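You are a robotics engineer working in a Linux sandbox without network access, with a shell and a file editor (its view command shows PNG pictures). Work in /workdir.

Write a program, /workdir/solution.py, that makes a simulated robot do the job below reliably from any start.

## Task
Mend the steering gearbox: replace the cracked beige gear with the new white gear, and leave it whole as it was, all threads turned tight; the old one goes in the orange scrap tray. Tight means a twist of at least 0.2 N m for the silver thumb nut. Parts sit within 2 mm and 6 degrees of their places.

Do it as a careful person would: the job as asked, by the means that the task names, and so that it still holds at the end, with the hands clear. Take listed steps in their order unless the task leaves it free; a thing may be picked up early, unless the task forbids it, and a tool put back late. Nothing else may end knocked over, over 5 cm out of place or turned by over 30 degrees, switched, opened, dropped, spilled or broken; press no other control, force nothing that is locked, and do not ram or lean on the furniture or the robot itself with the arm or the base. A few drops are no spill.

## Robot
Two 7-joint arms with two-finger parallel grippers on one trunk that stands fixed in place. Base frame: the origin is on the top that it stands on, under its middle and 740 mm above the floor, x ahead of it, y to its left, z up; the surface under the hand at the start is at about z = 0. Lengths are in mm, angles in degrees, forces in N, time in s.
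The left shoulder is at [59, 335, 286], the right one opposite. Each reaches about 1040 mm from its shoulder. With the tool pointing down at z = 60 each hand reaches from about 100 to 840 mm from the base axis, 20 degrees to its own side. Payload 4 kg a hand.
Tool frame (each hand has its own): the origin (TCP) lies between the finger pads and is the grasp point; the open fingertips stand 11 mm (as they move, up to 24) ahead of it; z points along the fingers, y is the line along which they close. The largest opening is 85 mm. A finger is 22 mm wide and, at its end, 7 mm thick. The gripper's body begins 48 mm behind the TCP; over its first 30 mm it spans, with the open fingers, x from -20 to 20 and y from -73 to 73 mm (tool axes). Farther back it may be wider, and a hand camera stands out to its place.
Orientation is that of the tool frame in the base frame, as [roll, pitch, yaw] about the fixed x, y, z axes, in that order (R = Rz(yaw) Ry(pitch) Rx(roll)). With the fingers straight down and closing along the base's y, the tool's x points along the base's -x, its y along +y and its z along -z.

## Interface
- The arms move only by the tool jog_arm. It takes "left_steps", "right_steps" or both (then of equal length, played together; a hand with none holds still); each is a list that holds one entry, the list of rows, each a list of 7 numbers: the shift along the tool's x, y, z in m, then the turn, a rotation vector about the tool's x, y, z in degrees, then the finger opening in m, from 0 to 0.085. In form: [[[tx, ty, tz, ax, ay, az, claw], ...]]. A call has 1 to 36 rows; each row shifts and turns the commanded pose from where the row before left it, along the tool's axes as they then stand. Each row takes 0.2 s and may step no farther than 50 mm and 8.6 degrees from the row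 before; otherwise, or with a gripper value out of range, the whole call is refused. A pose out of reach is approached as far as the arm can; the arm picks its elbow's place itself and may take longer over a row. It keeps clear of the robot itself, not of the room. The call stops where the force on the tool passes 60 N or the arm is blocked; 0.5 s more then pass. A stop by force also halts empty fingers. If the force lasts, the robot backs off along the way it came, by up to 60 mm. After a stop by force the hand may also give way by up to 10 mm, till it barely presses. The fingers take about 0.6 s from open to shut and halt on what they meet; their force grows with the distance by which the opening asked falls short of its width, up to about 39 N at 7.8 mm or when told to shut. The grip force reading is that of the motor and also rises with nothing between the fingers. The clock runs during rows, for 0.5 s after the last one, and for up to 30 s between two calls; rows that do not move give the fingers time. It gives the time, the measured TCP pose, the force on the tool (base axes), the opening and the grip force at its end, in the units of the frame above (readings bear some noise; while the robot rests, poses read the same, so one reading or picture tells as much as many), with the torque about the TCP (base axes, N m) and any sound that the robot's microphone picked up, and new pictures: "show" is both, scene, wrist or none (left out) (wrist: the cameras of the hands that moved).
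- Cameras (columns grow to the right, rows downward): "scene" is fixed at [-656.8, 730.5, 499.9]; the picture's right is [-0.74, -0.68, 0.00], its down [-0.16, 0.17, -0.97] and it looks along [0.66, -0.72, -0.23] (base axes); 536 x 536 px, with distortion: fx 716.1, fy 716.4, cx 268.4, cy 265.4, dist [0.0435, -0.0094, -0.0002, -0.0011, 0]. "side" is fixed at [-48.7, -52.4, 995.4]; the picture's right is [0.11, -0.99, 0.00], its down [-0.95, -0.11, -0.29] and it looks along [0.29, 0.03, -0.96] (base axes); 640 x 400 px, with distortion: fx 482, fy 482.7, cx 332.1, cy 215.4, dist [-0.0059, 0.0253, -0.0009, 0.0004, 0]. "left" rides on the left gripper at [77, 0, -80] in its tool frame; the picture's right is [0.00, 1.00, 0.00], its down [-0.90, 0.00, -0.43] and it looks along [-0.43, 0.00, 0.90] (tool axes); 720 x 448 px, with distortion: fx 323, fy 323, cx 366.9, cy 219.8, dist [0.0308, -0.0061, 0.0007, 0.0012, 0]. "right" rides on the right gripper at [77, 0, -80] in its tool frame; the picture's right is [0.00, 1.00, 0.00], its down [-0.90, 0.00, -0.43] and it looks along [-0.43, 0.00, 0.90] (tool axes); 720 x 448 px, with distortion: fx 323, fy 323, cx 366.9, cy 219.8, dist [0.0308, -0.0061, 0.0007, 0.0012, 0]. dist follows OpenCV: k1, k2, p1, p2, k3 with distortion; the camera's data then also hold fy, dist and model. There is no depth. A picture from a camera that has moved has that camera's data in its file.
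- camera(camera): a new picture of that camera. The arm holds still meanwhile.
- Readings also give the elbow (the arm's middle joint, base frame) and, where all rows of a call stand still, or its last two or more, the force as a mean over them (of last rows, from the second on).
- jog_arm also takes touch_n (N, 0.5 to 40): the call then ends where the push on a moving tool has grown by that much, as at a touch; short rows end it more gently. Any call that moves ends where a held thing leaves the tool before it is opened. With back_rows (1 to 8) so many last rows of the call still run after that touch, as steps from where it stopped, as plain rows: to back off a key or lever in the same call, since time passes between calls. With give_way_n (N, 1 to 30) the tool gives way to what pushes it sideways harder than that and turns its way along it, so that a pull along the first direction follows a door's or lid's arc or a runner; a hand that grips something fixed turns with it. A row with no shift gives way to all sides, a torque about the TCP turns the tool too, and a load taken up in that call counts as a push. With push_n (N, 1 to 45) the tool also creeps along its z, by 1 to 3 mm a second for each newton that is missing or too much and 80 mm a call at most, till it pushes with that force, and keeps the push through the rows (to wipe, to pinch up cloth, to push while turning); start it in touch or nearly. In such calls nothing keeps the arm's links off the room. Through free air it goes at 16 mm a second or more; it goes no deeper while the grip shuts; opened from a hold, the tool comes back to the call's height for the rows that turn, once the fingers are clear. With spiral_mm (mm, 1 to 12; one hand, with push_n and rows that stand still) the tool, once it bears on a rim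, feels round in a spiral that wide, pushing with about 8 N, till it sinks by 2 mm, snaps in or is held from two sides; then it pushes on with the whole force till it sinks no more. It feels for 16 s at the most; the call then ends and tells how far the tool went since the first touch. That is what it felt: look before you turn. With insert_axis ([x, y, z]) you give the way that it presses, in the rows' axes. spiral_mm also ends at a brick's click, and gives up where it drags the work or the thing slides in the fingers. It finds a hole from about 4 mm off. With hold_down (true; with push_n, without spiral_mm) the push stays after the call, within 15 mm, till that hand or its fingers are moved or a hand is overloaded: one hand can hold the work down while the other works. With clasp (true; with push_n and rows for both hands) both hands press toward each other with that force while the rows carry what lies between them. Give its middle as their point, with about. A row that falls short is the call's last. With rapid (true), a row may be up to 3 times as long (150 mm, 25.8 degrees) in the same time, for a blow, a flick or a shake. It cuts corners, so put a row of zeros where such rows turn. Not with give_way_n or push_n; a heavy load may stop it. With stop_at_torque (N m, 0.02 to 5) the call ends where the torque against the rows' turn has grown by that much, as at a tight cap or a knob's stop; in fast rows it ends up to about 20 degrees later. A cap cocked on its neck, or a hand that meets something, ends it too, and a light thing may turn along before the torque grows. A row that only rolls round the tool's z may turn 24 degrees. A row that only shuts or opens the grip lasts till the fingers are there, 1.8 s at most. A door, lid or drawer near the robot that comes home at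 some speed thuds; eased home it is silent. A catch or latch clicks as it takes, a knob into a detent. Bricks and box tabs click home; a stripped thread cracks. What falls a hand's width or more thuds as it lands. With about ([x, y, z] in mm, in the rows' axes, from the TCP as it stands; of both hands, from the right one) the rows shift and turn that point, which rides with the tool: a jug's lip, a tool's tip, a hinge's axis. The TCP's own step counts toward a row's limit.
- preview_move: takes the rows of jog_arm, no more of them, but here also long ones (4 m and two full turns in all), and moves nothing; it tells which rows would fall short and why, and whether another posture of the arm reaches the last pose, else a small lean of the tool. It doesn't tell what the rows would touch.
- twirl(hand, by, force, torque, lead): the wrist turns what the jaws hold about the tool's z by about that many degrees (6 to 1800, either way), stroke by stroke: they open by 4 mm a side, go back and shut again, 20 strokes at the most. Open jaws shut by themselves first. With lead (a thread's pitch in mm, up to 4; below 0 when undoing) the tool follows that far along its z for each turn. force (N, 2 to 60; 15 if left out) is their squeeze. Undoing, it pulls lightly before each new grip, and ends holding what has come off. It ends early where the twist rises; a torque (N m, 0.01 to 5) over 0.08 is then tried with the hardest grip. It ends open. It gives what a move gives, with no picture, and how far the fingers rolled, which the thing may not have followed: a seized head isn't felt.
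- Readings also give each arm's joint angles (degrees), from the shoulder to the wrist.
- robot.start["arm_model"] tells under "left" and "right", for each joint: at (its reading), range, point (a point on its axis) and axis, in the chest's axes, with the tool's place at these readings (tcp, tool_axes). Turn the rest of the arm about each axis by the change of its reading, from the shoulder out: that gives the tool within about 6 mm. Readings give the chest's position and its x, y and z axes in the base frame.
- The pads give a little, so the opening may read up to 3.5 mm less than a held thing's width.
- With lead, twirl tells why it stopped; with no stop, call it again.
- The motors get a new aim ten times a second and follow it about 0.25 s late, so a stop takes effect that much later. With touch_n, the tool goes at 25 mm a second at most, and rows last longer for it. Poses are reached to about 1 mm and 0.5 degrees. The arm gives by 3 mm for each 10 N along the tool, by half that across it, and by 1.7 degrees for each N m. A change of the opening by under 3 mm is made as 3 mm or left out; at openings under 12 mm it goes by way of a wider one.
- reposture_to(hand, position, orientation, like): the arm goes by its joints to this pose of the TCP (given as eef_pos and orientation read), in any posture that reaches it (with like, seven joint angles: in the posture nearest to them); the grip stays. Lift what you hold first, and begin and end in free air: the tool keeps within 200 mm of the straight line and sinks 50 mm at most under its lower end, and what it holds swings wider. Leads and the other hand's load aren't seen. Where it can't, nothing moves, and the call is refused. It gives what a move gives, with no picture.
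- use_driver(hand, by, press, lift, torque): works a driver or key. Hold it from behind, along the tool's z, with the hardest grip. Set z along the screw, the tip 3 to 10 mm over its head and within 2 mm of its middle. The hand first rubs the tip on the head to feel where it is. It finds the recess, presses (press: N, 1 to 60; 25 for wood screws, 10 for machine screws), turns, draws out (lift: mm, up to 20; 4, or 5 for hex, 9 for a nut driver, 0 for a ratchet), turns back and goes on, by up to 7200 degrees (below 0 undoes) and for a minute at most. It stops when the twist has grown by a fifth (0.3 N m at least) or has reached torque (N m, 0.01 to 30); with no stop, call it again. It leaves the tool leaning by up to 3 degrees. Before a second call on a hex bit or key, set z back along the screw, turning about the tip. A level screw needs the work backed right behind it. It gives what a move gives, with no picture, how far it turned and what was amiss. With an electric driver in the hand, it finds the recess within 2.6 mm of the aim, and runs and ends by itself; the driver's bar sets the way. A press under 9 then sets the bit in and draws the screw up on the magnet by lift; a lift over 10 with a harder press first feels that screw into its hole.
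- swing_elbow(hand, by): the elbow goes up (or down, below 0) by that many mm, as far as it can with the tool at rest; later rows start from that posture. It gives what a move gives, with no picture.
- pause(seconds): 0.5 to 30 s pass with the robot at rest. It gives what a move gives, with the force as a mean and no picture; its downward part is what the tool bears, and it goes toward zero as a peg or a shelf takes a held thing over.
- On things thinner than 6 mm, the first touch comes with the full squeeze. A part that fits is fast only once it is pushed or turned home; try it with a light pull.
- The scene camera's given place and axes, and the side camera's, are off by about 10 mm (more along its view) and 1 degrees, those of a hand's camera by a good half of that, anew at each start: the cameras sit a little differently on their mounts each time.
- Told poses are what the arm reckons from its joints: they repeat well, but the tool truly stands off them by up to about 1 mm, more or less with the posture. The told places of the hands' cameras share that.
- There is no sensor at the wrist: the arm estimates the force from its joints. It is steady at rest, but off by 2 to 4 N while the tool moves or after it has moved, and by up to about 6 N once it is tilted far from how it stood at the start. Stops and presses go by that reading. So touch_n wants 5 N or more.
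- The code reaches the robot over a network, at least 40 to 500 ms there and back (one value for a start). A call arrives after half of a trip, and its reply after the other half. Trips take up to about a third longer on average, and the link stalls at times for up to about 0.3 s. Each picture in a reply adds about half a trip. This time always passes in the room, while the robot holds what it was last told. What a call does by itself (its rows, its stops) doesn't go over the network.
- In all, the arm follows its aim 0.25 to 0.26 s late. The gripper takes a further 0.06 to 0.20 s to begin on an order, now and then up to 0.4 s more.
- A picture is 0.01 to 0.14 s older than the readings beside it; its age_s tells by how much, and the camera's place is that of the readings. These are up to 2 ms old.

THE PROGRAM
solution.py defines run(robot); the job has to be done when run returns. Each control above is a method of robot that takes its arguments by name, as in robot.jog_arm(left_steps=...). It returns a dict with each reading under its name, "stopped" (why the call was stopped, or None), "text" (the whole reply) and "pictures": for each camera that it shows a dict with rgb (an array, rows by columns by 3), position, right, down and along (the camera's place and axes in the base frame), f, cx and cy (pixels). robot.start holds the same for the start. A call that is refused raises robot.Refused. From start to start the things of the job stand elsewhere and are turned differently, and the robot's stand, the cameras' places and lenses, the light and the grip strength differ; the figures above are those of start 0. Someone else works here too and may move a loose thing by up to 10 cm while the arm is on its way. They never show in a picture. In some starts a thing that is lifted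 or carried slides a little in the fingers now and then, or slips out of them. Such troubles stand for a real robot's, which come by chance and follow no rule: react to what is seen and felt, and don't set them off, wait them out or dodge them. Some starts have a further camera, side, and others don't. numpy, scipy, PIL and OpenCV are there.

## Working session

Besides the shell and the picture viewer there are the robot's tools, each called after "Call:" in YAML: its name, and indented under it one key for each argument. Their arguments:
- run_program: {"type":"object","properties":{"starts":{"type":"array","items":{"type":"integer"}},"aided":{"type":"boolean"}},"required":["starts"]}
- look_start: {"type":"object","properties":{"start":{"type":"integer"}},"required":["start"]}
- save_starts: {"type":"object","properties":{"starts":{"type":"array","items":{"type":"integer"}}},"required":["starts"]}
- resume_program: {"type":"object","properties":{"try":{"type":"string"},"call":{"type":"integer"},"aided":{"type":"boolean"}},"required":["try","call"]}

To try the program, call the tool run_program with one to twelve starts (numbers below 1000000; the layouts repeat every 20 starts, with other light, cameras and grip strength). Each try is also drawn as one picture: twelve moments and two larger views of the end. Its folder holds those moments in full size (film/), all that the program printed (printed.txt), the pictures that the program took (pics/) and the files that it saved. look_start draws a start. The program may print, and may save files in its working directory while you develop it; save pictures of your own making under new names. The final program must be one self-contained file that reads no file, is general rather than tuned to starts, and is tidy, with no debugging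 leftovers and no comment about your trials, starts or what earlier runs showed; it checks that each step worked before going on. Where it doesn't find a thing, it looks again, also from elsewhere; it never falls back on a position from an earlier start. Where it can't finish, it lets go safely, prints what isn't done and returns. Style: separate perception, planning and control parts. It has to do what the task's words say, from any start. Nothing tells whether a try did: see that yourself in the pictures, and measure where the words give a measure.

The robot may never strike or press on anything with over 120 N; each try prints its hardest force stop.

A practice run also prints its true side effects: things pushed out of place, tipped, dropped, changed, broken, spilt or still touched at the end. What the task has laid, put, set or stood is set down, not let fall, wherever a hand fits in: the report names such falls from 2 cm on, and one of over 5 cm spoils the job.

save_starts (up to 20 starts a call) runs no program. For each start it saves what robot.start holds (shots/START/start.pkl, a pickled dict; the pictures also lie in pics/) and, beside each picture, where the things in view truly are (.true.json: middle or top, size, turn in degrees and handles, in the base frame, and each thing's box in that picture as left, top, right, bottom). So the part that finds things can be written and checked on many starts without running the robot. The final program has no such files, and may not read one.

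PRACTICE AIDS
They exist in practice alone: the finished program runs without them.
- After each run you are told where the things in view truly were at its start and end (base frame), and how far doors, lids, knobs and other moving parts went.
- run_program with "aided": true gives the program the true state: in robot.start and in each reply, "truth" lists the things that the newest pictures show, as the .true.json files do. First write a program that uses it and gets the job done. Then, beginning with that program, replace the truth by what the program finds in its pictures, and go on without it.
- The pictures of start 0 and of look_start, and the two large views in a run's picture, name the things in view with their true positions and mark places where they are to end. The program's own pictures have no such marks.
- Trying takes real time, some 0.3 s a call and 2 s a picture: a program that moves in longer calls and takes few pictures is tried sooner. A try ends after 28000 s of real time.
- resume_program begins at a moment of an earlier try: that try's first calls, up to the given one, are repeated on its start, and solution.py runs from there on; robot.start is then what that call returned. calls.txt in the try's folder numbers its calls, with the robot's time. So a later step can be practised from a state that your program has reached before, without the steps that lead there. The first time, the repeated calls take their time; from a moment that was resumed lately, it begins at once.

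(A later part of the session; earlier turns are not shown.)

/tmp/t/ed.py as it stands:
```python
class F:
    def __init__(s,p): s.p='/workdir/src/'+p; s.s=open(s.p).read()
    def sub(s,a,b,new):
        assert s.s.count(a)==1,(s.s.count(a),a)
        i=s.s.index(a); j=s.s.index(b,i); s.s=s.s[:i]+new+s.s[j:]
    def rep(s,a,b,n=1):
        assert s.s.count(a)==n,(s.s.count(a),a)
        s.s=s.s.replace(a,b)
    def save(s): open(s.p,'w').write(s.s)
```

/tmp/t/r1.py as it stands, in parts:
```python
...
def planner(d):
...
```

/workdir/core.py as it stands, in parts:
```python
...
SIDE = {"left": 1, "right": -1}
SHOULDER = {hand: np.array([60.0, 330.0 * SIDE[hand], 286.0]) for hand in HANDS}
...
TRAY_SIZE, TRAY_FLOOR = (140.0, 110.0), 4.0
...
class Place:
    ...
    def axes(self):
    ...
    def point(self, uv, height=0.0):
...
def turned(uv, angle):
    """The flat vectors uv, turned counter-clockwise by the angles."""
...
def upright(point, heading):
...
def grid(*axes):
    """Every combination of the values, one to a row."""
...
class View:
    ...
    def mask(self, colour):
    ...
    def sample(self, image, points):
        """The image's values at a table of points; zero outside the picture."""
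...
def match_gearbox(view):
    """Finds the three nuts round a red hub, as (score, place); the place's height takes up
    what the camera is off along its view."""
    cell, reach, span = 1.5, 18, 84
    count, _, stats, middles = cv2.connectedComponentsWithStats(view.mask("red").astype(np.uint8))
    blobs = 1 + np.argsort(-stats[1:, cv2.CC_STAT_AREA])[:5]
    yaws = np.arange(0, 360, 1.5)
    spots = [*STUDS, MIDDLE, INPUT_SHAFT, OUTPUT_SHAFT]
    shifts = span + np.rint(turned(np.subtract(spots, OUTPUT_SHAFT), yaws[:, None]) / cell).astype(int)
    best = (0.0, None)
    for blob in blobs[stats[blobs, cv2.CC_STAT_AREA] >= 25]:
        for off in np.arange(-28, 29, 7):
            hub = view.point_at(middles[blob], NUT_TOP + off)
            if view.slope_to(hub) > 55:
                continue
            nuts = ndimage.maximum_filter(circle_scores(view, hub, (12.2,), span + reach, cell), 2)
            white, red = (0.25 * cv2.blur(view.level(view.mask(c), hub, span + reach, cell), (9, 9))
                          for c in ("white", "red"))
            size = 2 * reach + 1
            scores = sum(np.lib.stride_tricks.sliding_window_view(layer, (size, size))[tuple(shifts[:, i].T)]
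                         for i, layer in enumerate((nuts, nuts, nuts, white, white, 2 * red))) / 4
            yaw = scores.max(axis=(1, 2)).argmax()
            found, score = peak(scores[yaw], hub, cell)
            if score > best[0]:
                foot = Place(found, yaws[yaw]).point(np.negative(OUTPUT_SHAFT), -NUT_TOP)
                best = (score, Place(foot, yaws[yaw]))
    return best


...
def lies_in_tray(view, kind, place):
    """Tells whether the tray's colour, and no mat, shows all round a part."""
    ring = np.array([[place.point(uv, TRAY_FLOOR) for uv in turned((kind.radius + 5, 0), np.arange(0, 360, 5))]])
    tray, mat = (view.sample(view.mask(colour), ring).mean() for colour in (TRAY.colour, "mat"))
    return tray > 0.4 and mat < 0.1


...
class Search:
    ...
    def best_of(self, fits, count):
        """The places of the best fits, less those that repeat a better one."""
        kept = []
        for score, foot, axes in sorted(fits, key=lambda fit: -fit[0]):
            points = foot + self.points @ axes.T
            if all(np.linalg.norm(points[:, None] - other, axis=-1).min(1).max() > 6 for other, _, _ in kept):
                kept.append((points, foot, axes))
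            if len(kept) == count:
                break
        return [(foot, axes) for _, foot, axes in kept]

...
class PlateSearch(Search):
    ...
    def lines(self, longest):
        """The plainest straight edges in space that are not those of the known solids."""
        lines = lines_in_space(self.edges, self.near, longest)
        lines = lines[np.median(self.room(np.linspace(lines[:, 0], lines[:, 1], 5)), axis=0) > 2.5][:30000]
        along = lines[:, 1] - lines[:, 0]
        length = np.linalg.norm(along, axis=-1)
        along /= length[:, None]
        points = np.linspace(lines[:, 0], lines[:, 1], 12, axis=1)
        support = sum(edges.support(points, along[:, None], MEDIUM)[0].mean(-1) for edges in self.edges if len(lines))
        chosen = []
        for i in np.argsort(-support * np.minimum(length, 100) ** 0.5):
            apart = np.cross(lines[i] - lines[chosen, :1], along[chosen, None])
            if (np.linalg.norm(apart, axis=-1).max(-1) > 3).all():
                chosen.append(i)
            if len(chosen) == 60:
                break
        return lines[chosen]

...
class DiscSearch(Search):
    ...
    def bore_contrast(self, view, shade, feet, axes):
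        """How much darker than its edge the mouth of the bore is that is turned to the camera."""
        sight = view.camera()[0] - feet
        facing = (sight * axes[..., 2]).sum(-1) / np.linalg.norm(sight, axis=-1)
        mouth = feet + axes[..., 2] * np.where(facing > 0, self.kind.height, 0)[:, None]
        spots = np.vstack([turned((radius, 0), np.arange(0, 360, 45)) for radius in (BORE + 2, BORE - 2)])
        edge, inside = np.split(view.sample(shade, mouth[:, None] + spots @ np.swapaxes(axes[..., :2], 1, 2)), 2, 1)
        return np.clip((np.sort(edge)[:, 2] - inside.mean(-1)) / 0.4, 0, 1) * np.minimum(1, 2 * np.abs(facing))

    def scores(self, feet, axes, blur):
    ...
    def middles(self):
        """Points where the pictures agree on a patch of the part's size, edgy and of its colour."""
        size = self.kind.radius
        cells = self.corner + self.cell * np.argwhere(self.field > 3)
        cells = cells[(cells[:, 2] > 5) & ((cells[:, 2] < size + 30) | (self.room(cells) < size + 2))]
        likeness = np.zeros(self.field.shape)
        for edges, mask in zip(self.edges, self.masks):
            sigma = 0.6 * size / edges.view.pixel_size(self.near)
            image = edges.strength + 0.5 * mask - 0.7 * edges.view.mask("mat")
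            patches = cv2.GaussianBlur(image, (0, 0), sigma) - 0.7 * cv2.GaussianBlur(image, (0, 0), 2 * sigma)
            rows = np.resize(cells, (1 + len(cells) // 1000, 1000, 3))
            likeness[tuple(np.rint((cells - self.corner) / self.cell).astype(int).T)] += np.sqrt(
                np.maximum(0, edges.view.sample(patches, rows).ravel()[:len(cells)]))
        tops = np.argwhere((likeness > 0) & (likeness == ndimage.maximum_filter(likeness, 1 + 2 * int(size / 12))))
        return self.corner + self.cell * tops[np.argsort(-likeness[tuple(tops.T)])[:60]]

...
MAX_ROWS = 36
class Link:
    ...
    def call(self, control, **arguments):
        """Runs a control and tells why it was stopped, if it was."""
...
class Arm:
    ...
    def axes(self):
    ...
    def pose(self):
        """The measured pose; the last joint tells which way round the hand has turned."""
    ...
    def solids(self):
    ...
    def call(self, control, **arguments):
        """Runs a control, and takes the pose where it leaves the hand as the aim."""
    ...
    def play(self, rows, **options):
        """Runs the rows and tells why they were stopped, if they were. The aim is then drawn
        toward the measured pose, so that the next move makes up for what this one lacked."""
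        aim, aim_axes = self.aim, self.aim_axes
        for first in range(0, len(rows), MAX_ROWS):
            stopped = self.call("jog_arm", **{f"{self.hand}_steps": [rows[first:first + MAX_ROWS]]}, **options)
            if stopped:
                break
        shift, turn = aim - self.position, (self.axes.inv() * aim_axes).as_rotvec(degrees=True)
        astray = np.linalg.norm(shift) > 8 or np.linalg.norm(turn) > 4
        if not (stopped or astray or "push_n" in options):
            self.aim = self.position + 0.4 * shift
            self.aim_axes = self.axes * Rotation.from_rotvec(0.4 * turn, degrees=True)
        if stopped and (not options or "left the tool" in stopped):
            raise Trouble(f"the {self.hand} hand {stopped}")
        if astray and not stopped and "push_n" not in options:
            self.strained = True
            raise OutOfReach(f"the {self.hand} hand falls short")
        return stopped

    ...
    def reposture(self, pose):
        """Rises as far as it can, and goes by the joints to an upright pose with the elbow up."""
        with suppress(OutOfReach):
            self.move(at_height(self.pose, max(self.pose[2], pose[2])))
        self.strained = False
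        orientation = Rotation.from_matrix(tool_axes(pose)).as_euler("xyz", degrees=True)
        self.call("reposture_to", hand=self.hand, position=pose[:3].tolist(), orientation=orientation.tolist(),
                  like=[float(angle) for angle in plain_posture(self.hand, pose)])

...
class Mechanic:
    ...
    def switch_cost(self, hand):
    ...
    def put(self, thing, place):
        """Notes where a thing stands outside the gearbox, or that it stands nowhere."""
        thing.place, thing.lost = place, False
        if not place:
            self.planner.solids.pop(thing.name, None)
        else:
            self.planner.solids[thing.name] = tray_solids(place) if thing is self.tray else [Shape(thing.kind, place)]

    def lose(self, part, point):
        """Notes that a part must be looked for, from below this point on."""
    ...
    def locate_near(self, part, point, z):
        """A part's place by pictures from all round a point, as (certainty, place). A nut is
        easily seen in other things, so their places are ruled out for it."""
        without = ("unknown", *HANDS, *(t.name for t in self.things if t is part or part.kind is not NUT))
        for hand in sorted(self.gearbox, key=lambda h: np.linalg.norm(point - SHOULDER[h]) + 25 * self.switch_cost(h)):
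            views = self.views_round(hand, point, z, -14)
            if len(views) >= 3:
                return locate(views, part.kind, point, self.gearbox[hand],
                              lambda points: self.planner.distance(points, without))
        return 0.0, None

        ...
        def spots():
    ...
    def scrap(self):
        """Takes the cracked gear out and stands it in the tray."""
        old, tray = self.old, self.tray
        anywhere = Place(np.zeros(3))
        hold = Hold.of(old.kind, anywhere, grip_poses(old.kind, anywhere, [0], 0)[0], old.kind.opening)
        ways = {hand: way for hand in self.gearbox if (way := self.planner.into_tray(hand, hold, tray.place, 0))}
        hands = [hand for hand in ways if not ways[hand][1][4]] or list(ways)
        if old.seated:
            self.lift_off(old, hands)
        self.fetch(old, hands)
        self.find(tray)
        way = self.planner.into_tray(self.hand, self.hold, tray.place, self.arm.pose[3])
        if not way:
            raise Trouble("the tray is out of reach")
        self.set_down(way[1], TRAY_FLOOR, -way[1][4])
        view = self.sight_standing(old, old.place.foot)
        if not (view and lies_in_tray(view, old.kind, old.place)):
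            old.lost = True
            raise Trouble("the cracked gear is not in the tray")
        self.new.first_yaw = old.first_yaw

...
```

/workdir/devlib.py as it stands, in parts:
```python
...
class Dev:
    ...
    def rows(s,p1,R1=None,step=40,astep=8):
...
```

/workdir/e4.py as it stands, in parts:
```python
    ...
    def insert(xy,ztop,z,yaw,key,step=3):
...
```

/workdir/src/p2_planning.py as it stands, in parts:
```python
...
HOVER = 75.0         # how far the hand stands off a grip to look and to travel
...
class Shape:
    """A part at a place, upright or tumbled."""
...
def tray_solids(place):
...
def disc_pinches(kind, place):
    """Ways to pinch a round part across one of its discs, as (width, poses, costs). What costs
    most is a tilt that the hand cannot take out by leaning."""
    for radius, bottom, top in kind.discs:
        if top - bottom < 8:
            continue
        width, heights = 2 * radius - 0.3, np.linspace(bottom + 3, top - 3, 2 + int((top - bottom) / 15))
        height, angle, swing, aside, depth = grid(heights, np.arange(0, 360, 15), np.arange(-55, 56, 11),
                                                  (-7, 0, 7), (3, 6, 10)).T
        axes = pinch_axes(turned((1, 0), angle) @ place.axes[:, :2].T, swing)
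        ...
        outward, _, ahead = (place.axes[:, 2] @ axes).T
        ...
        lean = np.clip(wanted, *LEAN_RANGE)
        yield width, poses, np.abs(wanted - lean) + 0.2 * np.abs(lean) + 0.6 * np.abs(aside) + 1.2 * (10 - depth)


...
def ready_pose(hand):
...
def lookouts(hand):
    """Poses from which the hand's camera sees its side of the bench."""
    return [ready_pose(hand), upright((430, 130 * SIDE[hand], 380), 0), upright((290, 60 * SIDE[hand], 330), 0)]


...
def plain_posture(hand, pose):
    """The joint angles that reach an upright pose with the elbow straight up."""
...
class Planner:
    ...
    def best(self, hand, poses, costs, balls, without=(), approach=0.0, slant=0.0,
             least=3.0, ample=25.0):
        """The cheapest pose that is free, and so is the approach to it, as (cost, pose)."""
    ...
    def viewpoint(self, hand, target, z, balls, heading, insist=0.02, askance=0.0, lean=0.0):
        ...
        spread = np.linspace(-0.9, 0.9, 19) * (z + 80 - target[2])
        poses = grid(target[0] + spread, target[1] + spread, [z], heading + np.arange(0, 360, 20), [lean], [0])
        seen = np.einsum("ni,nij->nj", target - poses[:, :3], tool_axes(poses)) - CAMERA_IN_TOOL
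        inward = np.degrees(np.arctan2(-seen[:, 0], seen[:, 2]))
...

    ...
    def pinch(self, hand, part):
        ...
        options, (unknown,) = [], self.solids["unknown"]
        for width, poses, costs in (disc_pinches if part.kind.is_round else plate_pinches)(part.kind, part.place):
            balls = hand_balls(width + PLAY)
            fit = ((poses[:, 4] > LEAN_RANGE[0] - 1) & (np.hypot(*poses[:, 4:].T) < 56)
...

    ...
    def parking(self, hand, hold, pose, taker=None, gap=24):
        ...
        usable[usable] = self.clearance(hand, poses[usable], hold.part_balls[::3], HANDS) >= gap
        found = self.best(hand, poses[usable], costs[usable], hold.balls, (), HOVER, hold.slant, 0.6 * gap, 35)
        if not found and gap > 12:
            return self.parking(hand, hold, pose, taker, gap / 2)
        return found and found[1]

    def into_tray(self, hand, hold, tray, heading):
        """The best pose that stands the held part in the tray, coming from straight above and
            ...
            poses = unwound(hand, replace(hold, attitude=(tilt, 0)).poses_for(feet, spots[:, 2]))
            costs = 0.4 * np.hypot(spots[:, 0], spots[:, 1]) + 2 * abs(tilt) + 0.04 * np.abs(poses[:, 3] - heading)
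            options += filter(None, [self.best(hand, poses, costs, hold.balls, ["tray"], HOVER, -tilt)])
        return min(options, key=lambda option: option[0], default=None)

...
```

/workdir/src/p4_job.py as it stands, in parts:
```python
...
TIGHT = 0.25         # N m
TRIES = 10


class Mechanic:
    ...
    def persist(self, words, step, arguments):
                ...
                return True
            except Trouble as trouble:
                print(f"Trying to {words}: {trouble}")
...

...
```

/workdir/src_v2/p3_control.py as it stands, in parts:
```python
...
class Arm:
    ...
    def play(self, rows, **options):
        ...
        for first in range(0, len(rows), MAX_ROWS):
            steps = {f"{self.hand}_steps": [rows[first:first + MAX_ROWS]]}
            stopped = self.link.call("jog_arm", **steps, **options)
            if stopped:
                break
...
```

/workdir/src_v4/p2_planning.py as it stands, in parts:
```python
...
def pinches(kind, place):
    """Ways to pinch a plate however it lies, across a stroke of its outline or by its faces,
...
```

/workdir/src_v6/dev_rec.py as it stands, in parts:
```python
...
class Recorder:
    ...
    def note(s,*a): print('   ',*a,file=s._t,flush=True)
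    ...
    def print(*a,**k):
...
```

```bash
cd /workdir && cat > /tmp/t/fx4.py <<'E'
import sys; sys.path.insert(0,'/tmp/t')
from ed import F
a=F('p1_perception.py')
a.rep("    count, _, stats, middles = cv2.connectedComponentsWithStats(view.mask(\"red\").astype(np.uint8))",
      "    stats, middles = cv2.connectedComponentsWithStats(view.mask(\"red\").astype(np.uint8))[2:]")
a.rep('''    ring = np.array([[place.point(uv, TRAY_FLOOR) for uv in turned((kind.radius + 5, 0), np.arange(0, 360, 5))]])
''','''    spokes = turned((kind.radius + 5, 0), np.arange(0, 360, 5))
    ring = np.array([[place.point(uv, TRAY_FLOOR) for uv in spokes]])
''')
a.save()
b=F('p1b_tumbled.py')
b.rep("for score, foot, axes in sorted(fits","for _, foot, axes in sorted(fits")
b.rep('''        along = lines[:, 1] - lines[:, 0]
        length = np.linalg.norm(along, axis=-1)
        along /= length[:, None]
''','''        if not len(lines):
            return lines
        along = lines[:, 1] - lines[:, 0]
        length = np.linalg.norm(along, axis=-1)
        along /= length[:, None]
''')
b.rep("for edges in self.edges if len(lines))","for edges in self.edges)")
b.rep('''        edge, inside = np.split(view.sample(shade, mouth[:, None] + spots @ np.swapaxes(axes[..., :2], 1, 2)), 2, 1)
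        return np.clip((np.sort(edge)[:, 2] - inside.mean(-1)) / 0.4, 0, 1) * np.minimum(1, 2 * np.abs(facing))
''','''        shades = view.sample(shade, mouth[:, None] + spots @ np.swapaxes(axes[..., :2], 1, 2))
        edge, inside = np.split(shades, 2, 1)
        contrast = np.sort(edge)[:, 2] - inside.mean(-1)
        return np.clip(contrast / 0.4, 0, 1) * np.minimum(1, 2 * np.abs(facing))
''')
b.rep('''            patches = cv2.GaussianBlur(image, (0, 0), sigma) - 0.7 * cv2.GaussianBlur(image, (0, 0), 2 * sigma)
''','''            patches = (cv2.GaussianBlur(image, (0, 0), sigma)
                       - 0.7 * cv2.GaussianBlur(image, (0, 0), 2 * sigma))
''')
b.rep('''        tops = np.argwhere((likeness > 0) & (likeness == ndimage.maximum_filter(likeness, 1 + 2 * int(size / 12))))
''','''        highest = ndimage.maximum_filter(likeness, 1 + 2 * int(size / 12))
        tops = np.argwhere((likeness > 0) & (likeness == highest))
''')
b.save()
p=F('p2_planning.py')
p.rep('''        yield width, poses, np.abs(wanted - lean) + 0.2 * np.abs(lean) + 0.6 * np.abs(aside) + 1.2 * (10 - depth)
''','''        costs = np.abs(wanted - lean) + 0.2 * np.abs(lean) + 0.6 * np.abs(aside) + 1.2 * (10 - depth)
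        yield width, poses, costs
''')
p.rep('''    return [ready_pose(hand), upright((430, 130 * SIDE[hand], 380), 0), upright((290, 60 * SIDE[hand], 330), 0)]
''','''    inner = ((430, 130 * SIDE[hand], 380), (290, 60 * SIDE[hand], 330))
    return [ready_pose(hand), *(upright(point, 0) for point in inner)]
''')
p.rep('''        poses = grid(target[0] + spread, target[1] + spread, [z], heading + np.arange(0, 360, 20), [lean], [0])
''','''        headings = heading + np.arange(0, 360, 20)
        poses = grid(target[0] + spread, target[1] + spread, [z], headings, [lean], [0])
''')
p.rep('''        for width, poses, costs in (disc_pinches if part.kind.is_round else plate_pinches)(part.kind, part.place):
''','''        pinches = disc_pinches if part.kind.is_round else plate_pinches
        for width, poses, costs in pinches(part.kind, part.place):
''')
p.rep('''        found = self.best(hand, poses[usable], costs[usable], hold.balls, (), HOVER, hold.slant, 0.6 * gap, 35)
''','''        found = self.best(hand, poses[usable], costs[usable], hold.balls, (), HOVER, hold.slant,
                          least=0.6 * gap, ample=35)
''')
p.rep('''            costs = 0.4 * np.hypot(spots[:, 0], spots[:, 1]) + 2 * abs(tilt) + 0.04 * np.abs(poses[:, 3] - heading)
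''','''            costs = 0.4 * np.hypot(*spots[:, :2].T) + 2 * abs(tilt) + 0.04 * np.abs(poses[:, 3] - heading)
''')
p.save()
c=F('p3_control.py')
c.rep('''            stopped = self.call("jog_arm", **{f"{self.hand}_steps": [rows[first:first + MAX_ROWS]]}, **options)
''','''            steps = {f"{self.hand}_steps": [rows[first:first + MAX_ROWS]]}
            stopped = self.call("jog_arm", **steps, **options)
''')
c.rep('''position=pose[:3].tolist(), orientation=orientation.tolist(),
                  like=[float(angle) for angle in plain_posture(self.hand, pose)])''','''position=pose[:3].tolist(),
                  orientation=orientation.tolist(), like=list(map(float, plain_posture(self.hand, pose))))''')
c.save()
j=F('p4_job.py')
j.rep('''        else:
            self.planner.solids[thing.name] = tray_solids(place) if thing is self.tray else [Shape(thing.kind, place)]
''','''        elif thing is self.tray:
            self.planner.solids[thing.name] = tray_solids(place)
        else:
            self.planner.solids[thing.name] = [Shape(thing.kind, place)]
''')
j.rep('''        for hand in sorted(self.gearbox, key=lambda h: np.linalg.norm(point - SHOULDER[h]) + 25 * self.switch_cost(h)):
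''','''        costs = {hand: np.linalg.norm(point - SHOULDER[hand]) + 25 * self.switch_cost(hand)
                 for hand in self.gearbox}
        for hand in sorted(costs, key=costs.get):
''')
j.rep('''        ways = {hand: way for hand in self.gearbox if (way := self.planner.into_tray(hand, hold, tray.place, 0))}
        hands = [hand for hand in ways if not ways[hand][1][4]] or list(ways)
''','''        ways = {hand: self.planner.into_tray(hand, hold, tray.place, 0) for hand in self.gearbox}
        leans = {hand: way[1][4] for hand, way in ways.items() if way}
        hands = [hand for hand in leans if not leans[hand]] or list(leans)
''')
j.save()
E
python3 /tmp/t/fx4.py && cat > build.sh <<'E'
#!/bin/sh
# ./build.sh: core.py and a recording solution.py; ./build.sh final: the plain program
cd /workdir
for f in src/p0_model.py src/p1_perception.py src/p1b_tumbled.py src/p2_planning.py src/p3_control.py src/p4_job.py; do python3 -c "import sys;print(open('$f').read().strip()+'\n\n')"; done > core.py
if [ "$1" = final ]; then python3 -c "print(''.join(l for l in open('core.py') if 'robot.note(' not in l).strip())" > solution.py
else cat core.py src/dev_rec.py > solution.py; fi
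python3 -c "import core, solution"
E
./build.sh final && awk 'length>110' solution.py; wc solution.py; grep -n "note" solution.py | head -20; OMP_NUM_THREADS=1 timeout 560 python3 /tmp/t/plan.py 1 4 11 2>&1 | sed 's/ >\[[-0-9,]*\]//g' | cut -c1-230
```

```text
  2333  13405 113989 solution.py
1875:        """Tells whether a picture shows the thing near a point, and notes its place if so."""
1905:        """Tells whether a part shows near a point, however it lies, and notes its place if so.
2311:        """Looks at a part's seat, also from elsewhere, and notes how a gear is turned there.
1 new:r(l-11s0)L-11 fir:l sec:l thi:l bri:l red:l blu:l cra:l new:l blu:l red:l bri:l thi:l sec:l fir:l t=829 9s
4 fir:r sec:r thi:r bri:r red:r blu:r cra:r new:l blu:r red:r bri:r thi:r sec:r fir:r t=824 11s
11 new:r(l32s0)L32 fir:r sec:r thi:r bri:r red:r blu:r cra:l new:r blu:r red:r bri:r thi:r sec:r fir:r t=860 16s
```

```bash
cd /workdir && python3 - <<'E'
import sys; sys.path.insert(0,'/tmp/t')
from ed import F
j=F('p4_job.py')
j.rep('TRIES = 10\n','TRIES = 10\nMISHAPS = (Trouble, ValueError, cv2.error)  # the last two where a picture allows no fit\n')
j.rep('except Trouble as trouble','except MISHAPS as trouble',2)
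j.save()
E
./build.sh
```

```text
(no output)
```

Call:
run_program:
  starts: [112,113,114,115,116,117,118,119,120,121,122,123]
  aided: false

```text
start 112: the program ran to its end; ended at 1604 s after 669 calls; force stops 0; side effects: none; picture: runs/021_start112/film.png
truly, at the start (base frame, mm): new white gear middle [297.0, 134.0, 10.0], turned -81.0 degrees; blue middle gear middle [200.0, -17.0, 76.0], turned -90.0 degrees; red output gear middle [200.0, -54.0, 93.0], turned -90.0 degrees; silver bridge plate middle [200.0, -15.0, 96.0], turned -90.0 degrees; silver thumb nut middle [168.0, 62.0, 108.0], turned -90.0 degrees; silver thumb nut middle [232.0, 62.0, 108.0], turned -90.0 degrees; silver thumb nut middle [200.0, -94.0, 108.0], turned -90.0 degrees; cracked beige gear middle [200.0, 21.0, 66.0], turned -90.0 degrees; scrap top [200.0, -290.0, 4.0], turned -90.0 degrees; gearbox leaflet middle [509.0, 58.0, 133.0], turned -106.0 degrees; blue filament spool middle [540.0, -530.0, 28.0], turned 180.0 degrees; motor pinion middle [200.0, 58.0, 61.0], turned to 0.0 degrees (shut 0.0, open 360.0); orange scrap tray middle [200.0, -290.0, 15.0], turned -90.0 degrees
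truly, at the end (base frame, mm): new white gear middle [200.0, 21.0, 66.0], turned -159.0 degrees; blue middle gear middle [200.0, -17.0, 76.0], turned -48.0 degrees; red output gear middle [200.0, -54.0, 93.0], turned -93.0 degrees; silver bridge plate middle [200.0, -15.0, 96.0], turned -90.0 degrees; silver thumb nut middle [168.0, 62.0, 108.0], turned 66.0 degrees; silver thumb nut middle [232.0, 62.0, 108.0], turned 100.0 degrees; silver thumb nut middle [200.0, -94.0, 108.0], turned 115.0 degrees; cracked beige gear middle [198.0, -291.0, 14.0], turned -39.0 degrees; scrap top [200.0, -290.0, 4.0], turned -90.0 degrees
truly, parts that move: motor pinion turns from 0 (shut) to 360 (open) degrees: 0 at the start, 0 to 0 on the way, 0 at the end
Trying to put the cracked gear in the tray: the tray is not to be seen
Trying to fit the blue gear: the blue gear has slid in the fingers
Trying to fit the bridge: the right hand stopped in row 5 (right hand): the held thing left the tool; the commanded pose is now the measured one
The gearbox is mended.

start 113: the program ran to its end; ended at 178 s after 60 calls; force stops 0; side effects: none; picture: runs/021_start113/film.png
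truly, at the start (base frame, mm): new white gear middle [16.0, 150.0, 10.0], turned -150.0 degrees; blue middle gear middle [150.0, 133.0, 76.0], turned -90.0 degrees; red output gear middle [150.0, 96.0, 93.0], turned -90.0 degrees; silver bridge plate middle [150.0, 135.0, 96.0], turned -90.0 degrees; silver thumb nut middle [118.0, 212.0, 108.0], turned -90.0 degrees; silver thumb nut middle [182.0, 212.0, 108.0], turned -90.0 degrees; silver thumb nut middle [150.0, 56.0, 108.0], turned -90.0 degrees; cracked beige gear middle [150.0, 171.0, 66.0], turned -90.0 degrees; scrap top [150.0, -140.0, 4.0], turned -90.0 degrees; gearbox leaflet middle [469.0, 122.0, 133.0], turned -103.0 degrees; motor pinion middle [150.0, 208.0, 61.0], turned to 0.0 degrees (shut 0.0, open 360.0); orange scrap tray middle [150.0, -140.0, 15.0], turned -90.0 degrees
truly, at the end (base frame, mm): new white gear middle [16.0, 150.0, 10.0], turned -150.0 degrees; blue middle gear middle [150.0, 133.0, 76.0], turned -90.0 degrees; red output gear middle [150.0, 96.0, 93.0], turned -90.0 degrees; silver bridge plate middle [150.0, 135.0, 96.0], turned -90.0 degrees; silver thumb nut middle [118.0, 212.0, 108.0], turned -90.0 degrees; silver thumb nut middle [182.0, 212.0, 108.0], turned -90.0 degrees; silver thumb nut middle [150.0, 56.0, 108.0], turned -90.0 degrees; cracked beige gear middle [150.0, 171.0, 66.0], turned -90.0 degrees; scrap top [150.0, -140.0, 4.0], turned -90.0 degrees
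truly, parts that move: motor pinion turns from 0 (shut) to 360 (open) degrees: 0 at the start, 0 to 0 on the way, 0 at the end
Trying to take off the first nut: no hand can turn the first nut
Trying to take off the first nut: no hand can turn the first nut
Trying to take off the first nut: no hand can turn the first nut
Trying to take off the first nut: no hand can turn the first nut
Trying to take off the first nut: no hand can turn the first nut
Trying to take off the first nut: no hand can turn the first nut
Trying to take off the first nut: no hand can turn the first nut
Trying to take off the first nut: no hand can turn the first nut
Trying to take off the first nut: no hand can turn the first nut
Trying to take off the first nut: no hand can turn the first nut
Not done: take off the first nut; take off the second nut; take off the third nut; take off the bridge; take off the red gear; take off the blue gear; put the cracked gear in the tray; fit the new gear; fit the blue gear; fit the red gear; fit the bridge; screw the third nut tight; screw the second nut tight; screw the first nut tight

start 114: the program ran to its end; ended at 1732 s after 726 calls; force stops 0; side effects: none; picture: runs/021_start114/film.png
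truly, at the start (base frame, mm): new white gear middle [128.0, 220.0, 10.0], turned 129.0 degrees; blue middle gear middle [200.0, -17.0, 76.0], turned -90.0 degrees; red output gear middle [200.0, -54.0, 93.0], turned -90.0 degrees; silver bridge plate middle [200.0, -15.0, 96.0], turned -90.0 degrees; silver thumb nut middle [168.0, 62.0, 108.0], turned -90.0 degrees; silver thumb nut middle [232.0, 62.0, 108.0], turned -90.0 degrees; silver thumb nut middle [200.0, -94.0, 108.0], turned -90.0 degrees; cracked beige gear middle [200.0, 21.0, 66.0], turned -90.0 degrees; scrap top [200.0, -290.0, 4.0], turned -90.0 degrees; gearbox leaflet middle [441.0, 62.0, 133.0], turned -73.0 degrees; blue filament spool middle [540.0, -530.0, 28.0], turned 180.0 degrees; orange scrap tray middle [200.0, -290.0, 15.0], turned -90.0 degrees
truly, at the end (base frame, mm): new white gear middle [200.0, 21.0, 66.0], turned -118.0 degrees; blue middle gear middle [200.0, -17.0, 76.0], turned -79.0 degrees; red output gear middle [200.0, -54.0, 93.0], turned -94.0 degrees; silver bridge plate middle [200.0, -15.0, 96.0], turned -90.0 degrees; silver thumb nut middle [168.0, 62.0, 108.0], turned 110.0 degrees; silver thumb nut middle [232.0, 62.0, 108.0], turned 83.0 degrees; silver thumb nut middle [200.0, -94.0, 108.0], turned 126.0 degrees; cracked beige gear middle [200.0, -289.0, 14.0], turned -52.0 degrees; scrap top [200.0, -290.0, 4.0], turned -90.0 degrees
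truly, parts that move: motor pinion turns from 0 (shut) to 360 (open) degrees: 0 at the start, 0 to 0 on the way, 0 at the end
Trying to take off the bridge: the right hand stopped in row 6 (right hand): the held thing left the tool; the commanded pose is now the measured one
Trying to fit the bridge: the right hand stopped in row 8 (right hand): the held thing left the tool; the commanded pose is now the measured one
Trying to fit the bridge: the right hand stopped in row 2 (right hand): the held thing left the tool; the commanded pose is now the measured one
Trying to fit the bridge: the right hand stopped in row 15 (right hand): the held thing left the tool; the commanded pose is now the measured one
The gearbox is mended.

start 115: the program ran to its end; ended at 1402 s after 636 calls; force stops 0; side effects: none; picture: runs/021_start115/film.png
truly, at the start (base frame, mm): new white gear middle [229.0, 273.0, 10.0], turned -126.0 degrees; blue middle gear middle [200.0, -17.0, 76.0], turned -90.0 degrees; red output gear middle [200.0, -54.0, 93.0], turned -90.0 degrees; silver bridge plate middle [200.0, -15.0, 96.0], turned -90.0 degrees; silver thumb nut middle [168.0, 62.0, 108.0], turned -90.0 degrees; silver thumb nut middle [232.0, 62.0, 108.0], turned -90.0 degrees; silver thumb nut middle [200.0, -94.0, 108.0], turned -90.0 degrees; cracked beige gear middle [200.0, 21.0, 66.0], turned -90.0 degrees; scrap top [200.0, -290.0, 4.0], turned -90.0 degrees; gearbox leaflet middle [484.0, 3.0, 133.0], turned -88.0 degrees; motor pinion middle [200.0, 58.0, 61.0], turned to 0.0 degrees (shut 0.0, open 360.0); blue filament spool middle [540.0, -530.0, 28.0], turned 180.0 degrees; orange scrap tray middle [200.0, -290.0, 15.0], turned -90.0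 degrees
truly, at the end (base frame, mm): new white gear middle [200.0, 20.0, 66.0], turned -21.0 degrees; blue middle gear middle [200.0, -17.0, 76.0], turned -79.0 degrees; red output gear middle [200.0, -54.0, 93.0], turned -81.0 degrees; silver bridge plate middle [201.0, -15.0, 96.0], turned -90.0 degrees; silver thumb nut middle [168.0, 62.0, 108.0], turned 96.0 degrees; silver thumb nut middle [232.0, 62.0, 108.0], turned -129.0 degrees; silver thumb nut middle [200.0, -94.0, 108.0], turned 115.0 degrees; cracked beige gear middle [200.0, -293.0, 14.0], turned -83.0 degrees; scrap top [200.0, -290.0, 4.0], turned -90.0 degrees
truly, parts that move: motor pinion turns from 0 (shut) to 360 (open) degrees: 0 at the start, 0 to 0 on the way, 0 at the end
Trying to screw the second nut tight: the fingers shut to 0.0 mm, not 24.6
The gearbox is mended.

start 116: the program ran to its end; ended at 1316 s after 605 calls; force stops 0; side effects: none; picture: runs/021_start116/film.png
truly, at the start (base frame, mm): new white gear middle [94.0, 158.0, 10.0], turned 11.0 degrees; blue middle gear middle [200.0, -17.0, 76.0], turned -90.0 degrees; red output gear middle [200.0, -54.0, 93.0], turned -90.0 degrees; silver bridge plate middle [200.0, -15.0, 96.0], turned -90.0 degrees; silver thumb nut middle [168.0, 62.0, 108.0], turned -90.0 degrees; silver thumb nut middle [232.0, 62.0, 108.0], turned -90.0 degrees; silver thumb nut middle [200.0, -94.0, 108.0], turned -90.0 degrees; cracked beige gear middle [200.0, 21.0, 66.0], turned -90.0 degrees; scrap top [200.0, -290.0, 4.0], turned -90.0 degrees; gearbox leaflet middle [498.0, 124.0, 133.0], turned -84.0 degrees; motor pinion middle [200.0, 58.0, 61.0], turned to 0.0 degrees (shut 0.0, open 360.0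); orange scrap tray middle [200.0, -290.0, 15.0], turned -90.0 degrees; blue filament spool middle [540.0, -530.0, 28.0], turned 180.0 degrees
truly, at the end (base frame, mm): new white gear middle [200.0, 21.0, 66.0], turned 48.0 degrees; blue middle gear middle [200.0, -17.0, 76.0], turned -80.0 degrees; red output gear middle [200.0, -54.0, 93.0], turned -66.0 degrees; silver bridge plate middle [200.0, -15.0, 96.0], turned -90.0 degrees; silver thumb nut middle [168.0, 62.0, 108.0], turned 88.0 degrees; silver thumb nut middle [232.0, 62.0, 108.0], turned 118.0 degrees; silver thumb nut middle [200.0, -94.0, 108.0], turned 114.0 degrees; cracked beige gear middle [199.0, -290.0, 14.0], turned -4.0 degrees; scrap top [200.0, -290.0, 4.0], turned -90.0 degrees
truly, parts that move: motor pinion turns from 0 (shut) to 360 (open) degrees: 0 at the start, 0 to 0 on the way, 0 at the end
Trying to put the cracked gear in the tray: the tray is not to be seen
Trying to put the cracked gear in the tray: the tray is not to be seen
The gearbox is mended.

start 117: the program ran to its end; ended at 1275 s after 570 calls; force stops 0; side effects: none; picture: runs/021_start117/film.png
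truly, at the start (base frame, mm): new white gear middle [247.0, 185.0, 10.0], turned 88.0 degrees; blue middle gear middle [200.0, -17.0, 76.0], turned -90.0 degrees; red output gear middle [200.0, -54.0, 93.0], turned -90.0 degrees; silver bridge plate middle [200.0, -15.0, 96.0], turned -90.0 degrees; silver thumb nut middle [168.0, 62.0, 108.0], turned -90.0 degrees; silver thumb nut middle [232.0, 62.0, 108.0], turned -90.0 degrees; silver thumb nut middle [200.0, -94.0, 108.0], turned -90.0 degrees; cracked beige gear middle [200.0, 21.0, 66.0], turned -90.0 degrees; scrap top [200.0, -290.0, 4.0], turned -90.0 degrees; gearbox leaflet middle [471.0, -108.0, 133.0], turned -77.0 degrees; motor pinion middle [200.0, 58.0, 61.0], turned to 0.0 degrees (shut 0.0, open 360.0); orange scrap tray middle [200.0, -290.0, 15.0], turned -90.0 degrees
truly, at the end (base frame, mm): new white gear middle [200.0, 21.0, 66.0], turned 159.0 degrees; blue middle gear middle [200.0, -17.0, 76.0], turned -85.0 degrees; red output gear middle [200.0, -54.0, 93.0], turned -77.0 degrees; silver bridge plate middle [200.0, -15.0, 96.0], turned -90.0 degrees; silver thumb nut middle [168.0, 62.0, 108.0], turned 7.0 degrees; silver thumb nut middle [232.0, 62.0, 108.0], turned 58.0 degrees; silver thumb nut middle [200.0, -94.0, 108.0], turned 122.0 degrees; cracked beige gear middle [199.0, -289.0, 14.0], turned -84.0 degrees; scrap top [200.0, -290.0, 4.0], turned -90.0 degrees
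truly, parts that move: motor pinion turns from 0 (shut) to 360 (open) degrees: 0 at the start, 0 to 0 on the way, 0 at the end
The gearbox is mended.

start 118: the program ran to its end; ended at 1510 s after 621 calls; force stops 0; side effects: none; picture: runs/021_start118/film.png
truly, at the start (base frame, mm): new white gear middle [264.0, -81.0, 10.0], turned 173.0 degrees; blue middle gear middle [300.0, -317.0, 76.0], turned -90.0 degrees; red output gear middle [300.0, -354.0, 93.0], turned -90.0 degrees; silver bridge plate middle [300.0, -315.0, 96.0], turned -90.0 degrees; silver thumb nut middle [268.0, -238.0, 108.0], turned -90.0 degrees; silver thumb nut middle [332.0, -238.0, 108.0], turned -90.0 degrees; silver thumb nut middle [300.0, -394.0, 108.0], turned -90.0 degrees; cracked beige gear middle [300.0, -279.0, 66.0], turned -90.0 degrees; scrap top [300.0, -590.0, 4.0], turned -90.0 degrees; gearbox leaflet middle [580.0, -326.0, 133.0], turned -108.0 degrees; motor pinion middle [300.0, -242.0, 61.0], turned to 0.0 degrees (shut 0.0, open 360.0); orange scrap tray middle [300.0, -590.0, 15.0], turned -90.0 degrees
truly, at the end (base frame, mm): new white gear middle [300.0, -279.0, 66.0], turned 131.0 degrees; blue middle gear middle [300.0, -317.0, 76.0], turned 177.0 degrees; red output gear middle [300.0, -354.0, 93.0], turned 115.0 degrees; silver bridge plate middle [300.0, -315.0, 96.0], turned -90.0 degrees; silver thumb nut middle [268.0, -238.0, 108.0], turned 108.0 degrees; silver thumb nut middle [332.0, -238.0, 108.0], turned 128.0 degrees; silver thumb nut middle [300.0, -394.0, 108.0], turned 145.0 degrees; cracked beige gear middle [300.0, -590.0, 14.0], turned 68.0 degrees; scrap top [300.0, -590.0, 4.0], turned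 -90.0 degrees
truly, parts that move: motor pinion turns from 0 (shut) to 360 (open) degrees: 0 at the start, 0 to 0 on the way, 0 at the end
The gearbox is mended.

start 119: the program ran to its end; ended at 1287 s after 574 calls; force stops 0; side effects: none; picture: runs/021_start119/film.png
truly, at the start (base frame, mm): new white gear middle [301.0, 5.0, 10.0], turned -12.0 degrees; blue middle gear middle [200.0, -17.0, 76.0], turned -90.0 degrees; red output gear middle [200.0, -54.0, 93.0], turned -90.0 degrees; silver bridge plate middle [200.0, -15.0, 96.0], turned -90.0 degrees; silver thumb nut middle [168.0, 62.0, 108.0], turned -90.0 degrees; silver thumb nut middle [232.0, 62.0, 108.0], turned -90.0 degrees; silver thumb nut middle [200.0, -94.0, 108.0], turned -90.0 degrees; cracked beige gear middle [200.0, 21.0, 66.0], turned -90.0 degrees; scrap top [200.0, -290.0, 4.0], turned -90.0 degrees; gearbox leaflet middle [460.0, -1.0, 133.0], turned -87.0 degrees; blue filament spool middle [540.0, -530.0, 28.0], turned 180.0 degrees; motor pinion middle [200.0, 58.0, 61.0], turned to 0.0 degrees (shut 0.0, open 360.0); orange scrap tray middle [200.0, -290.0, 15.0], turned -90.0 degrees
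truly, at the end (base frame, mm): new white gear middle [200.0, 20.0, 66.0], turned -49.0 degrees; blue middle gear middle [200.0, -17.0, 76.0], turned -66.0 degrees; red output gear middle [200.0, -54.0, 93.0], turned -72.0 degrees; silver bridge plate middle [200.0, -15.0, 96.0], turned -90.0 degrees; silver thumb nut middle [168.0, 62.0, 108.0], turned 69.0 degrees; silver thumb nut middle [232.0, 62.0, 108.0], turned 104.0 degrees; silver thumb nut middle [200.0, -94.0, 108.0], turned 103.0 degrees; cracked beige gear middle [202.0, -290.0, 14.0], turned -22.0 degrees; scrap top [200.0, -290.0, 4.0], turned -90.0 degrees
truly, parts that move: motor pinion turns from 0 (shut) to 360 (open) degrees: 0 at the start, 0 to 0 on the way, 0 at the end
The gearbox is mended.

start 120: the program ran to its end; ended at 1439 s after 575 calls; force stops 0; side effects: none; picture: runs/021_start120/film.png
truly, at the start (base frame, mm): new white gear middle [186.0, 266.0, 10.0], turned 3.0 degrees; blue middle gear middle [200.0, -17.0, 76.0], turned -90.0 degrees; red output gear middle [200.0, -54.0, 93.0], turned -90.0 degrees; silver bridge plate middle [200.0, -15.0, 96.0], turned -90.0 degrees; silver thumb nut middle [168.0, 62.0, 108.0], turned -90.0 degrees; silver thumb nut middle [232.0, 62.0, 108.0], turned -90.0 degrees; silver thumb nut middle [200.0, -94.0, 108.0], turned -90.0 degrees; cracked beige gear middle [200.0, 21.0, 66.0], turned -90.0 degrees; scrap top [200.0, -290.0, 4.0], turned -90.0 degrees; gearbox leaflet middle [451.0, -83.0, 133.0], turned -82.0 degrees; motor pinion middle [200.0, 58.0, 61.0], turned to 0.0 degrees (shut 0.0, open 360.0); orange scrap tray middle [200.0, -290.0, 15.0], turned -90.0 degrees
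truly, at the end (base frame, mm): new white gear middle [200.0, 21.0, 66.0], turned 62.0 degrees; blue middle gear middle [200.0, -16.0, 76.0], turned -85.0 degrees; red output gear middle [200.0, -54.0, 93.0], turned -78.0 degrees; silver bridge plate middle [200.0, -15.0, 96.0], turned -90.0 degrees; silver thumb nut middle [168.0, 62.0, 108.0], turned 68.0 degrees; silver thumb nut middle [232.0, 62.0, 108.0], turned 116.0 degrees; silver thumb nut middle [200.0, -94.0, 108.0], turned 96.0 degrees; cracked beige gear middle [198.0, -289.0, 14.0], turned -82.0 degrees; scrap top [200.0, -290.0, 4.0], turned -90.0 degrees
truly, parts that move: motor pinion turns from 0 (shut) to 360 (open) degrees: 0 at the start, 0 to 0 on the way, 0 at the end
The gearbox is mended.

start 121: the program ran to its end; ended at 1220 s after 589 calls; force stops 0; side effects: none; picture: runs/021_start121/film.png
truly, at the start (base frame, mm): new white gear middle [174.0, 288.0, 10.0], turned -167.0 degrees; blue middle gear middle [300.0, 283.0, 76.0], turned -90.0 degrees; red output gear middle [300.0, 246.0, 93.0], turned -90.0 degrees; silver bridge plate middle [300.0, 285.0, 96.0], turned -90.0 degrees; silver thumb nut middle [268.0, 362.0, 108.0], turned -90.0 degrees; silver thumb nut middle [332.0, 362.0, 108.0], turned -90.0 degrees; silver thumb nut middle [300.0, 206.0, 108.0], turned -90.0 degrees; cracked beige gear middle [300.0, 321.0, 66.0], turned -90.0 degrees; scrap top [300.0, 10.0, 4.0], turned -90.0 degrees; orange scrap tray middle [300.0, 10.0, 15.0], turned -90.0 degrees; gearbox leaflet middle [544.0, 190.0, 133.0], turned -95.0 degrees; motor pinion middle [300.0, 358.0, 61.0], turned to 0.0 degrees (shut 0.0, open 360.0)
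truly, at the end (base frame, mm): new white gear middle [300.0, 320.0, 66.0], turned 7.0 degrees; blue middle gear middle [300.0, 283.0, 76.0], turned -103.0 degrees; red output gear middle [300.0, 246.0, 93.0], turned -126.0 degrees; silver bridge plate middle [300.0, 284.0, 96.0], turned -90.0 degrees; silver thumb nut middle [268.0, 362.0, 108.0], turned 136.0 degrees; silver thumb nut middle [332.0, 362.0, 108.0], turned 122.0 degrees; silver thumb nut middle [300.0, 206.0, 108.0], turned 120.0 degrees; cracked beige gear middle [300.0, 9.0, 14.0], turned -111.0 degrees; scrap top [300.0, 10.0, 4.0], turned -90.0 degrees; guide rail middle [-200.0, -1030.0, 167.0], turned 180.0 degrees
truly, parts that move: motor pinion turns from 0 (shut) to 360 (open) degrees: 0 at the start, 0 to 0 on the way, 0 at the end
The gearbox is mended.

start 122: the program ran to its end; ended at 1167 s after 576 calls; force stops 0; side effects: none; picture: runs/021_start122/film.png
truly, at the start (base frame, mm): new white gear middle [178.0, 372.0, 10.0], turned 85.0 degrees; blue middle gear middle [300.0, 183.0, 76.0], turned -90.0 degrees; red output gear middle [300.0, 146.0, 93.0], turned -90.0 degrees; silver bridge plate middle [300.0, 185.0, 96.0], turned -90.0 degrees; silver thumb nut middle [268.0, 262.0, 108.0], turned -90.0 degrees; silver thumb nut middle [332.0, 262.0, 108.0], turned -90.0 degrees; silver thumb nut middle [300.0, 106.0, 108.0], turned -90.0 degrees; cracked beige gear middle [300.0, 221.0, 66.0], turned -90.0 degrees; scrap top [287.0, 7.0, 4.0], turned 157.0 degrees; gearbox leaflet middle [602.0, 79.0, 133.0], turned -76.0 degrees; orange scrap tray middle [287.0, 7.0, 15.0], turned 157.0 degrees; motor pinion middle [300.0, 258.0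, 61.0], turned to 0.0 degrees (shut 0.0, open 360.0)
truly, at the end (base frame, mm): new white gear middle [300.0, 221.0, 66.0], turned 62.0 degrees; blue middle gear middle [300.0, 183.0, 76.0], turned -99.0 degrees; red output gear middle [300.0, 146.0, 93.0], turned -101.0 degrees; silver bridge plate middle [300.0, 184.0, 96.0], turned -90.0 degrees; silver thumb nut middle [268.0, 262.0, 108.0], turned 120.0 degrees; silver thumb nut middle [332.0, 262.0, 108.0], turned 139.0 degrees; silver thumb nut middle [300.0, 106.0, 108.0], turned 131.0 degrees; cracked beige gear middle [287.0, 5.0, 14.0], turned -84.0 degrees; scrap top [287.0, 7.0, 4.0], turned 157.0 degrees
truly, parts that move: motor pinion turns from 0 (shut) to 360 (open) degrees: 0 at the start, 0 to 0 on the way, 0 at the end
The gearbox is mended.

start 123: the program ran to its end; ended at 151 s after 54 calls; force stops 0; side effects: none; picture: runs/021_start123/film.png
truly, at the start (base frame, mm): new white gear middle [256.0, 215.0, 10.0], turned -92.0 degrees; blue middle gear middle [150.0, 133.0, 76.0], turned -90.0 degrees; red output gear middle [150.0, 96.0, 93.0], turned -90.0 degrees; silver bridge plate middle [150.0, 135.0, 96.0], turned -90.0 degrees; silver thumb nut middle [118.0, 212.0, 108.0], turned -90.0 degrees; silver thumb nut middle [182.0, 212.0, 108.0], turned -90.0 degrees; silver thumb nut middle [150.0, 56.0, 108.0], turned -90.0 degrees; cracked beige gear middle [150.0, 171.0, 66.0], turned -90.0 degrees; scrap top [150.0, -140.0, 4.0], turned -90.0 degrees; gearbox leaflet middle [471.0, 113.0, 133.0], turned -90.0 degrees; motor pinion middle [150.0, 208.0, 61.0], turned to 0.0 degrees (shut 0.0, open 360.0)
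truly, at the end (base frame, mm): new white gear middle [256.0, 215.0, 10.0], turned -92.0 degrees; blue middle gear middle [150.0, 133.0, 76.0], turned -90.0 degrees; red output gear middle [150.0, 96.0, 93.0], turned -90.0 degrees; silver bridge plate middle [150.0, 135.0, 96.0], turned -90.0 degrees; silver thumb nut middle [118.0, 212.0, 108.0], turned -90.0 degrees; silver thumb nut middle [182.0, 212.0, 108.0], turned -90.0 degrees; silver thumb nut middle [150.0, 56.0, 108.0], turned -90.0 degrees; cracked beige gear middle [150.0, 171.0, 66.0], turned -90.0 degrees; scrap top [150.0, -140.0, 4.0], turned -90.0 degrees
truly, parts that move: motor pinion turns from 0 (shut) to 360 (open) degrees: 0 at the start, 0 to 0 on the way, 0 at the end
Trying to take off the first nut: no hand can turn the first nut
Trying to take off the first nut: no hand can turn the first nut
Trying to take off the first nut: no hand can turn the first nut
Trying to take off the first nut: no hand can turn the first nut
Trying to take off the first nut: no hand can turn the first nut
Trying to take off the first nut: no hand can turn the first nut
Trying to take off the first nut: no hand can turn the first nut
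Trying to take off the first nut: no hand can turn the first nut
Trying to take off the first nut: no hand can turn the first nut
Trying to take off the first nut: no hand can turn the first nut
Not done: take off the first nut; take off the second nut; take off the third nut; take off the bridge; take off the red gear; take off the blue gear; put the cracked gear in the tray; fit the new gear; fit the blue gear; fit the red gear; fit the bridge; screw the third nut tight; screw the second nut tight; screw the first nut tight
```

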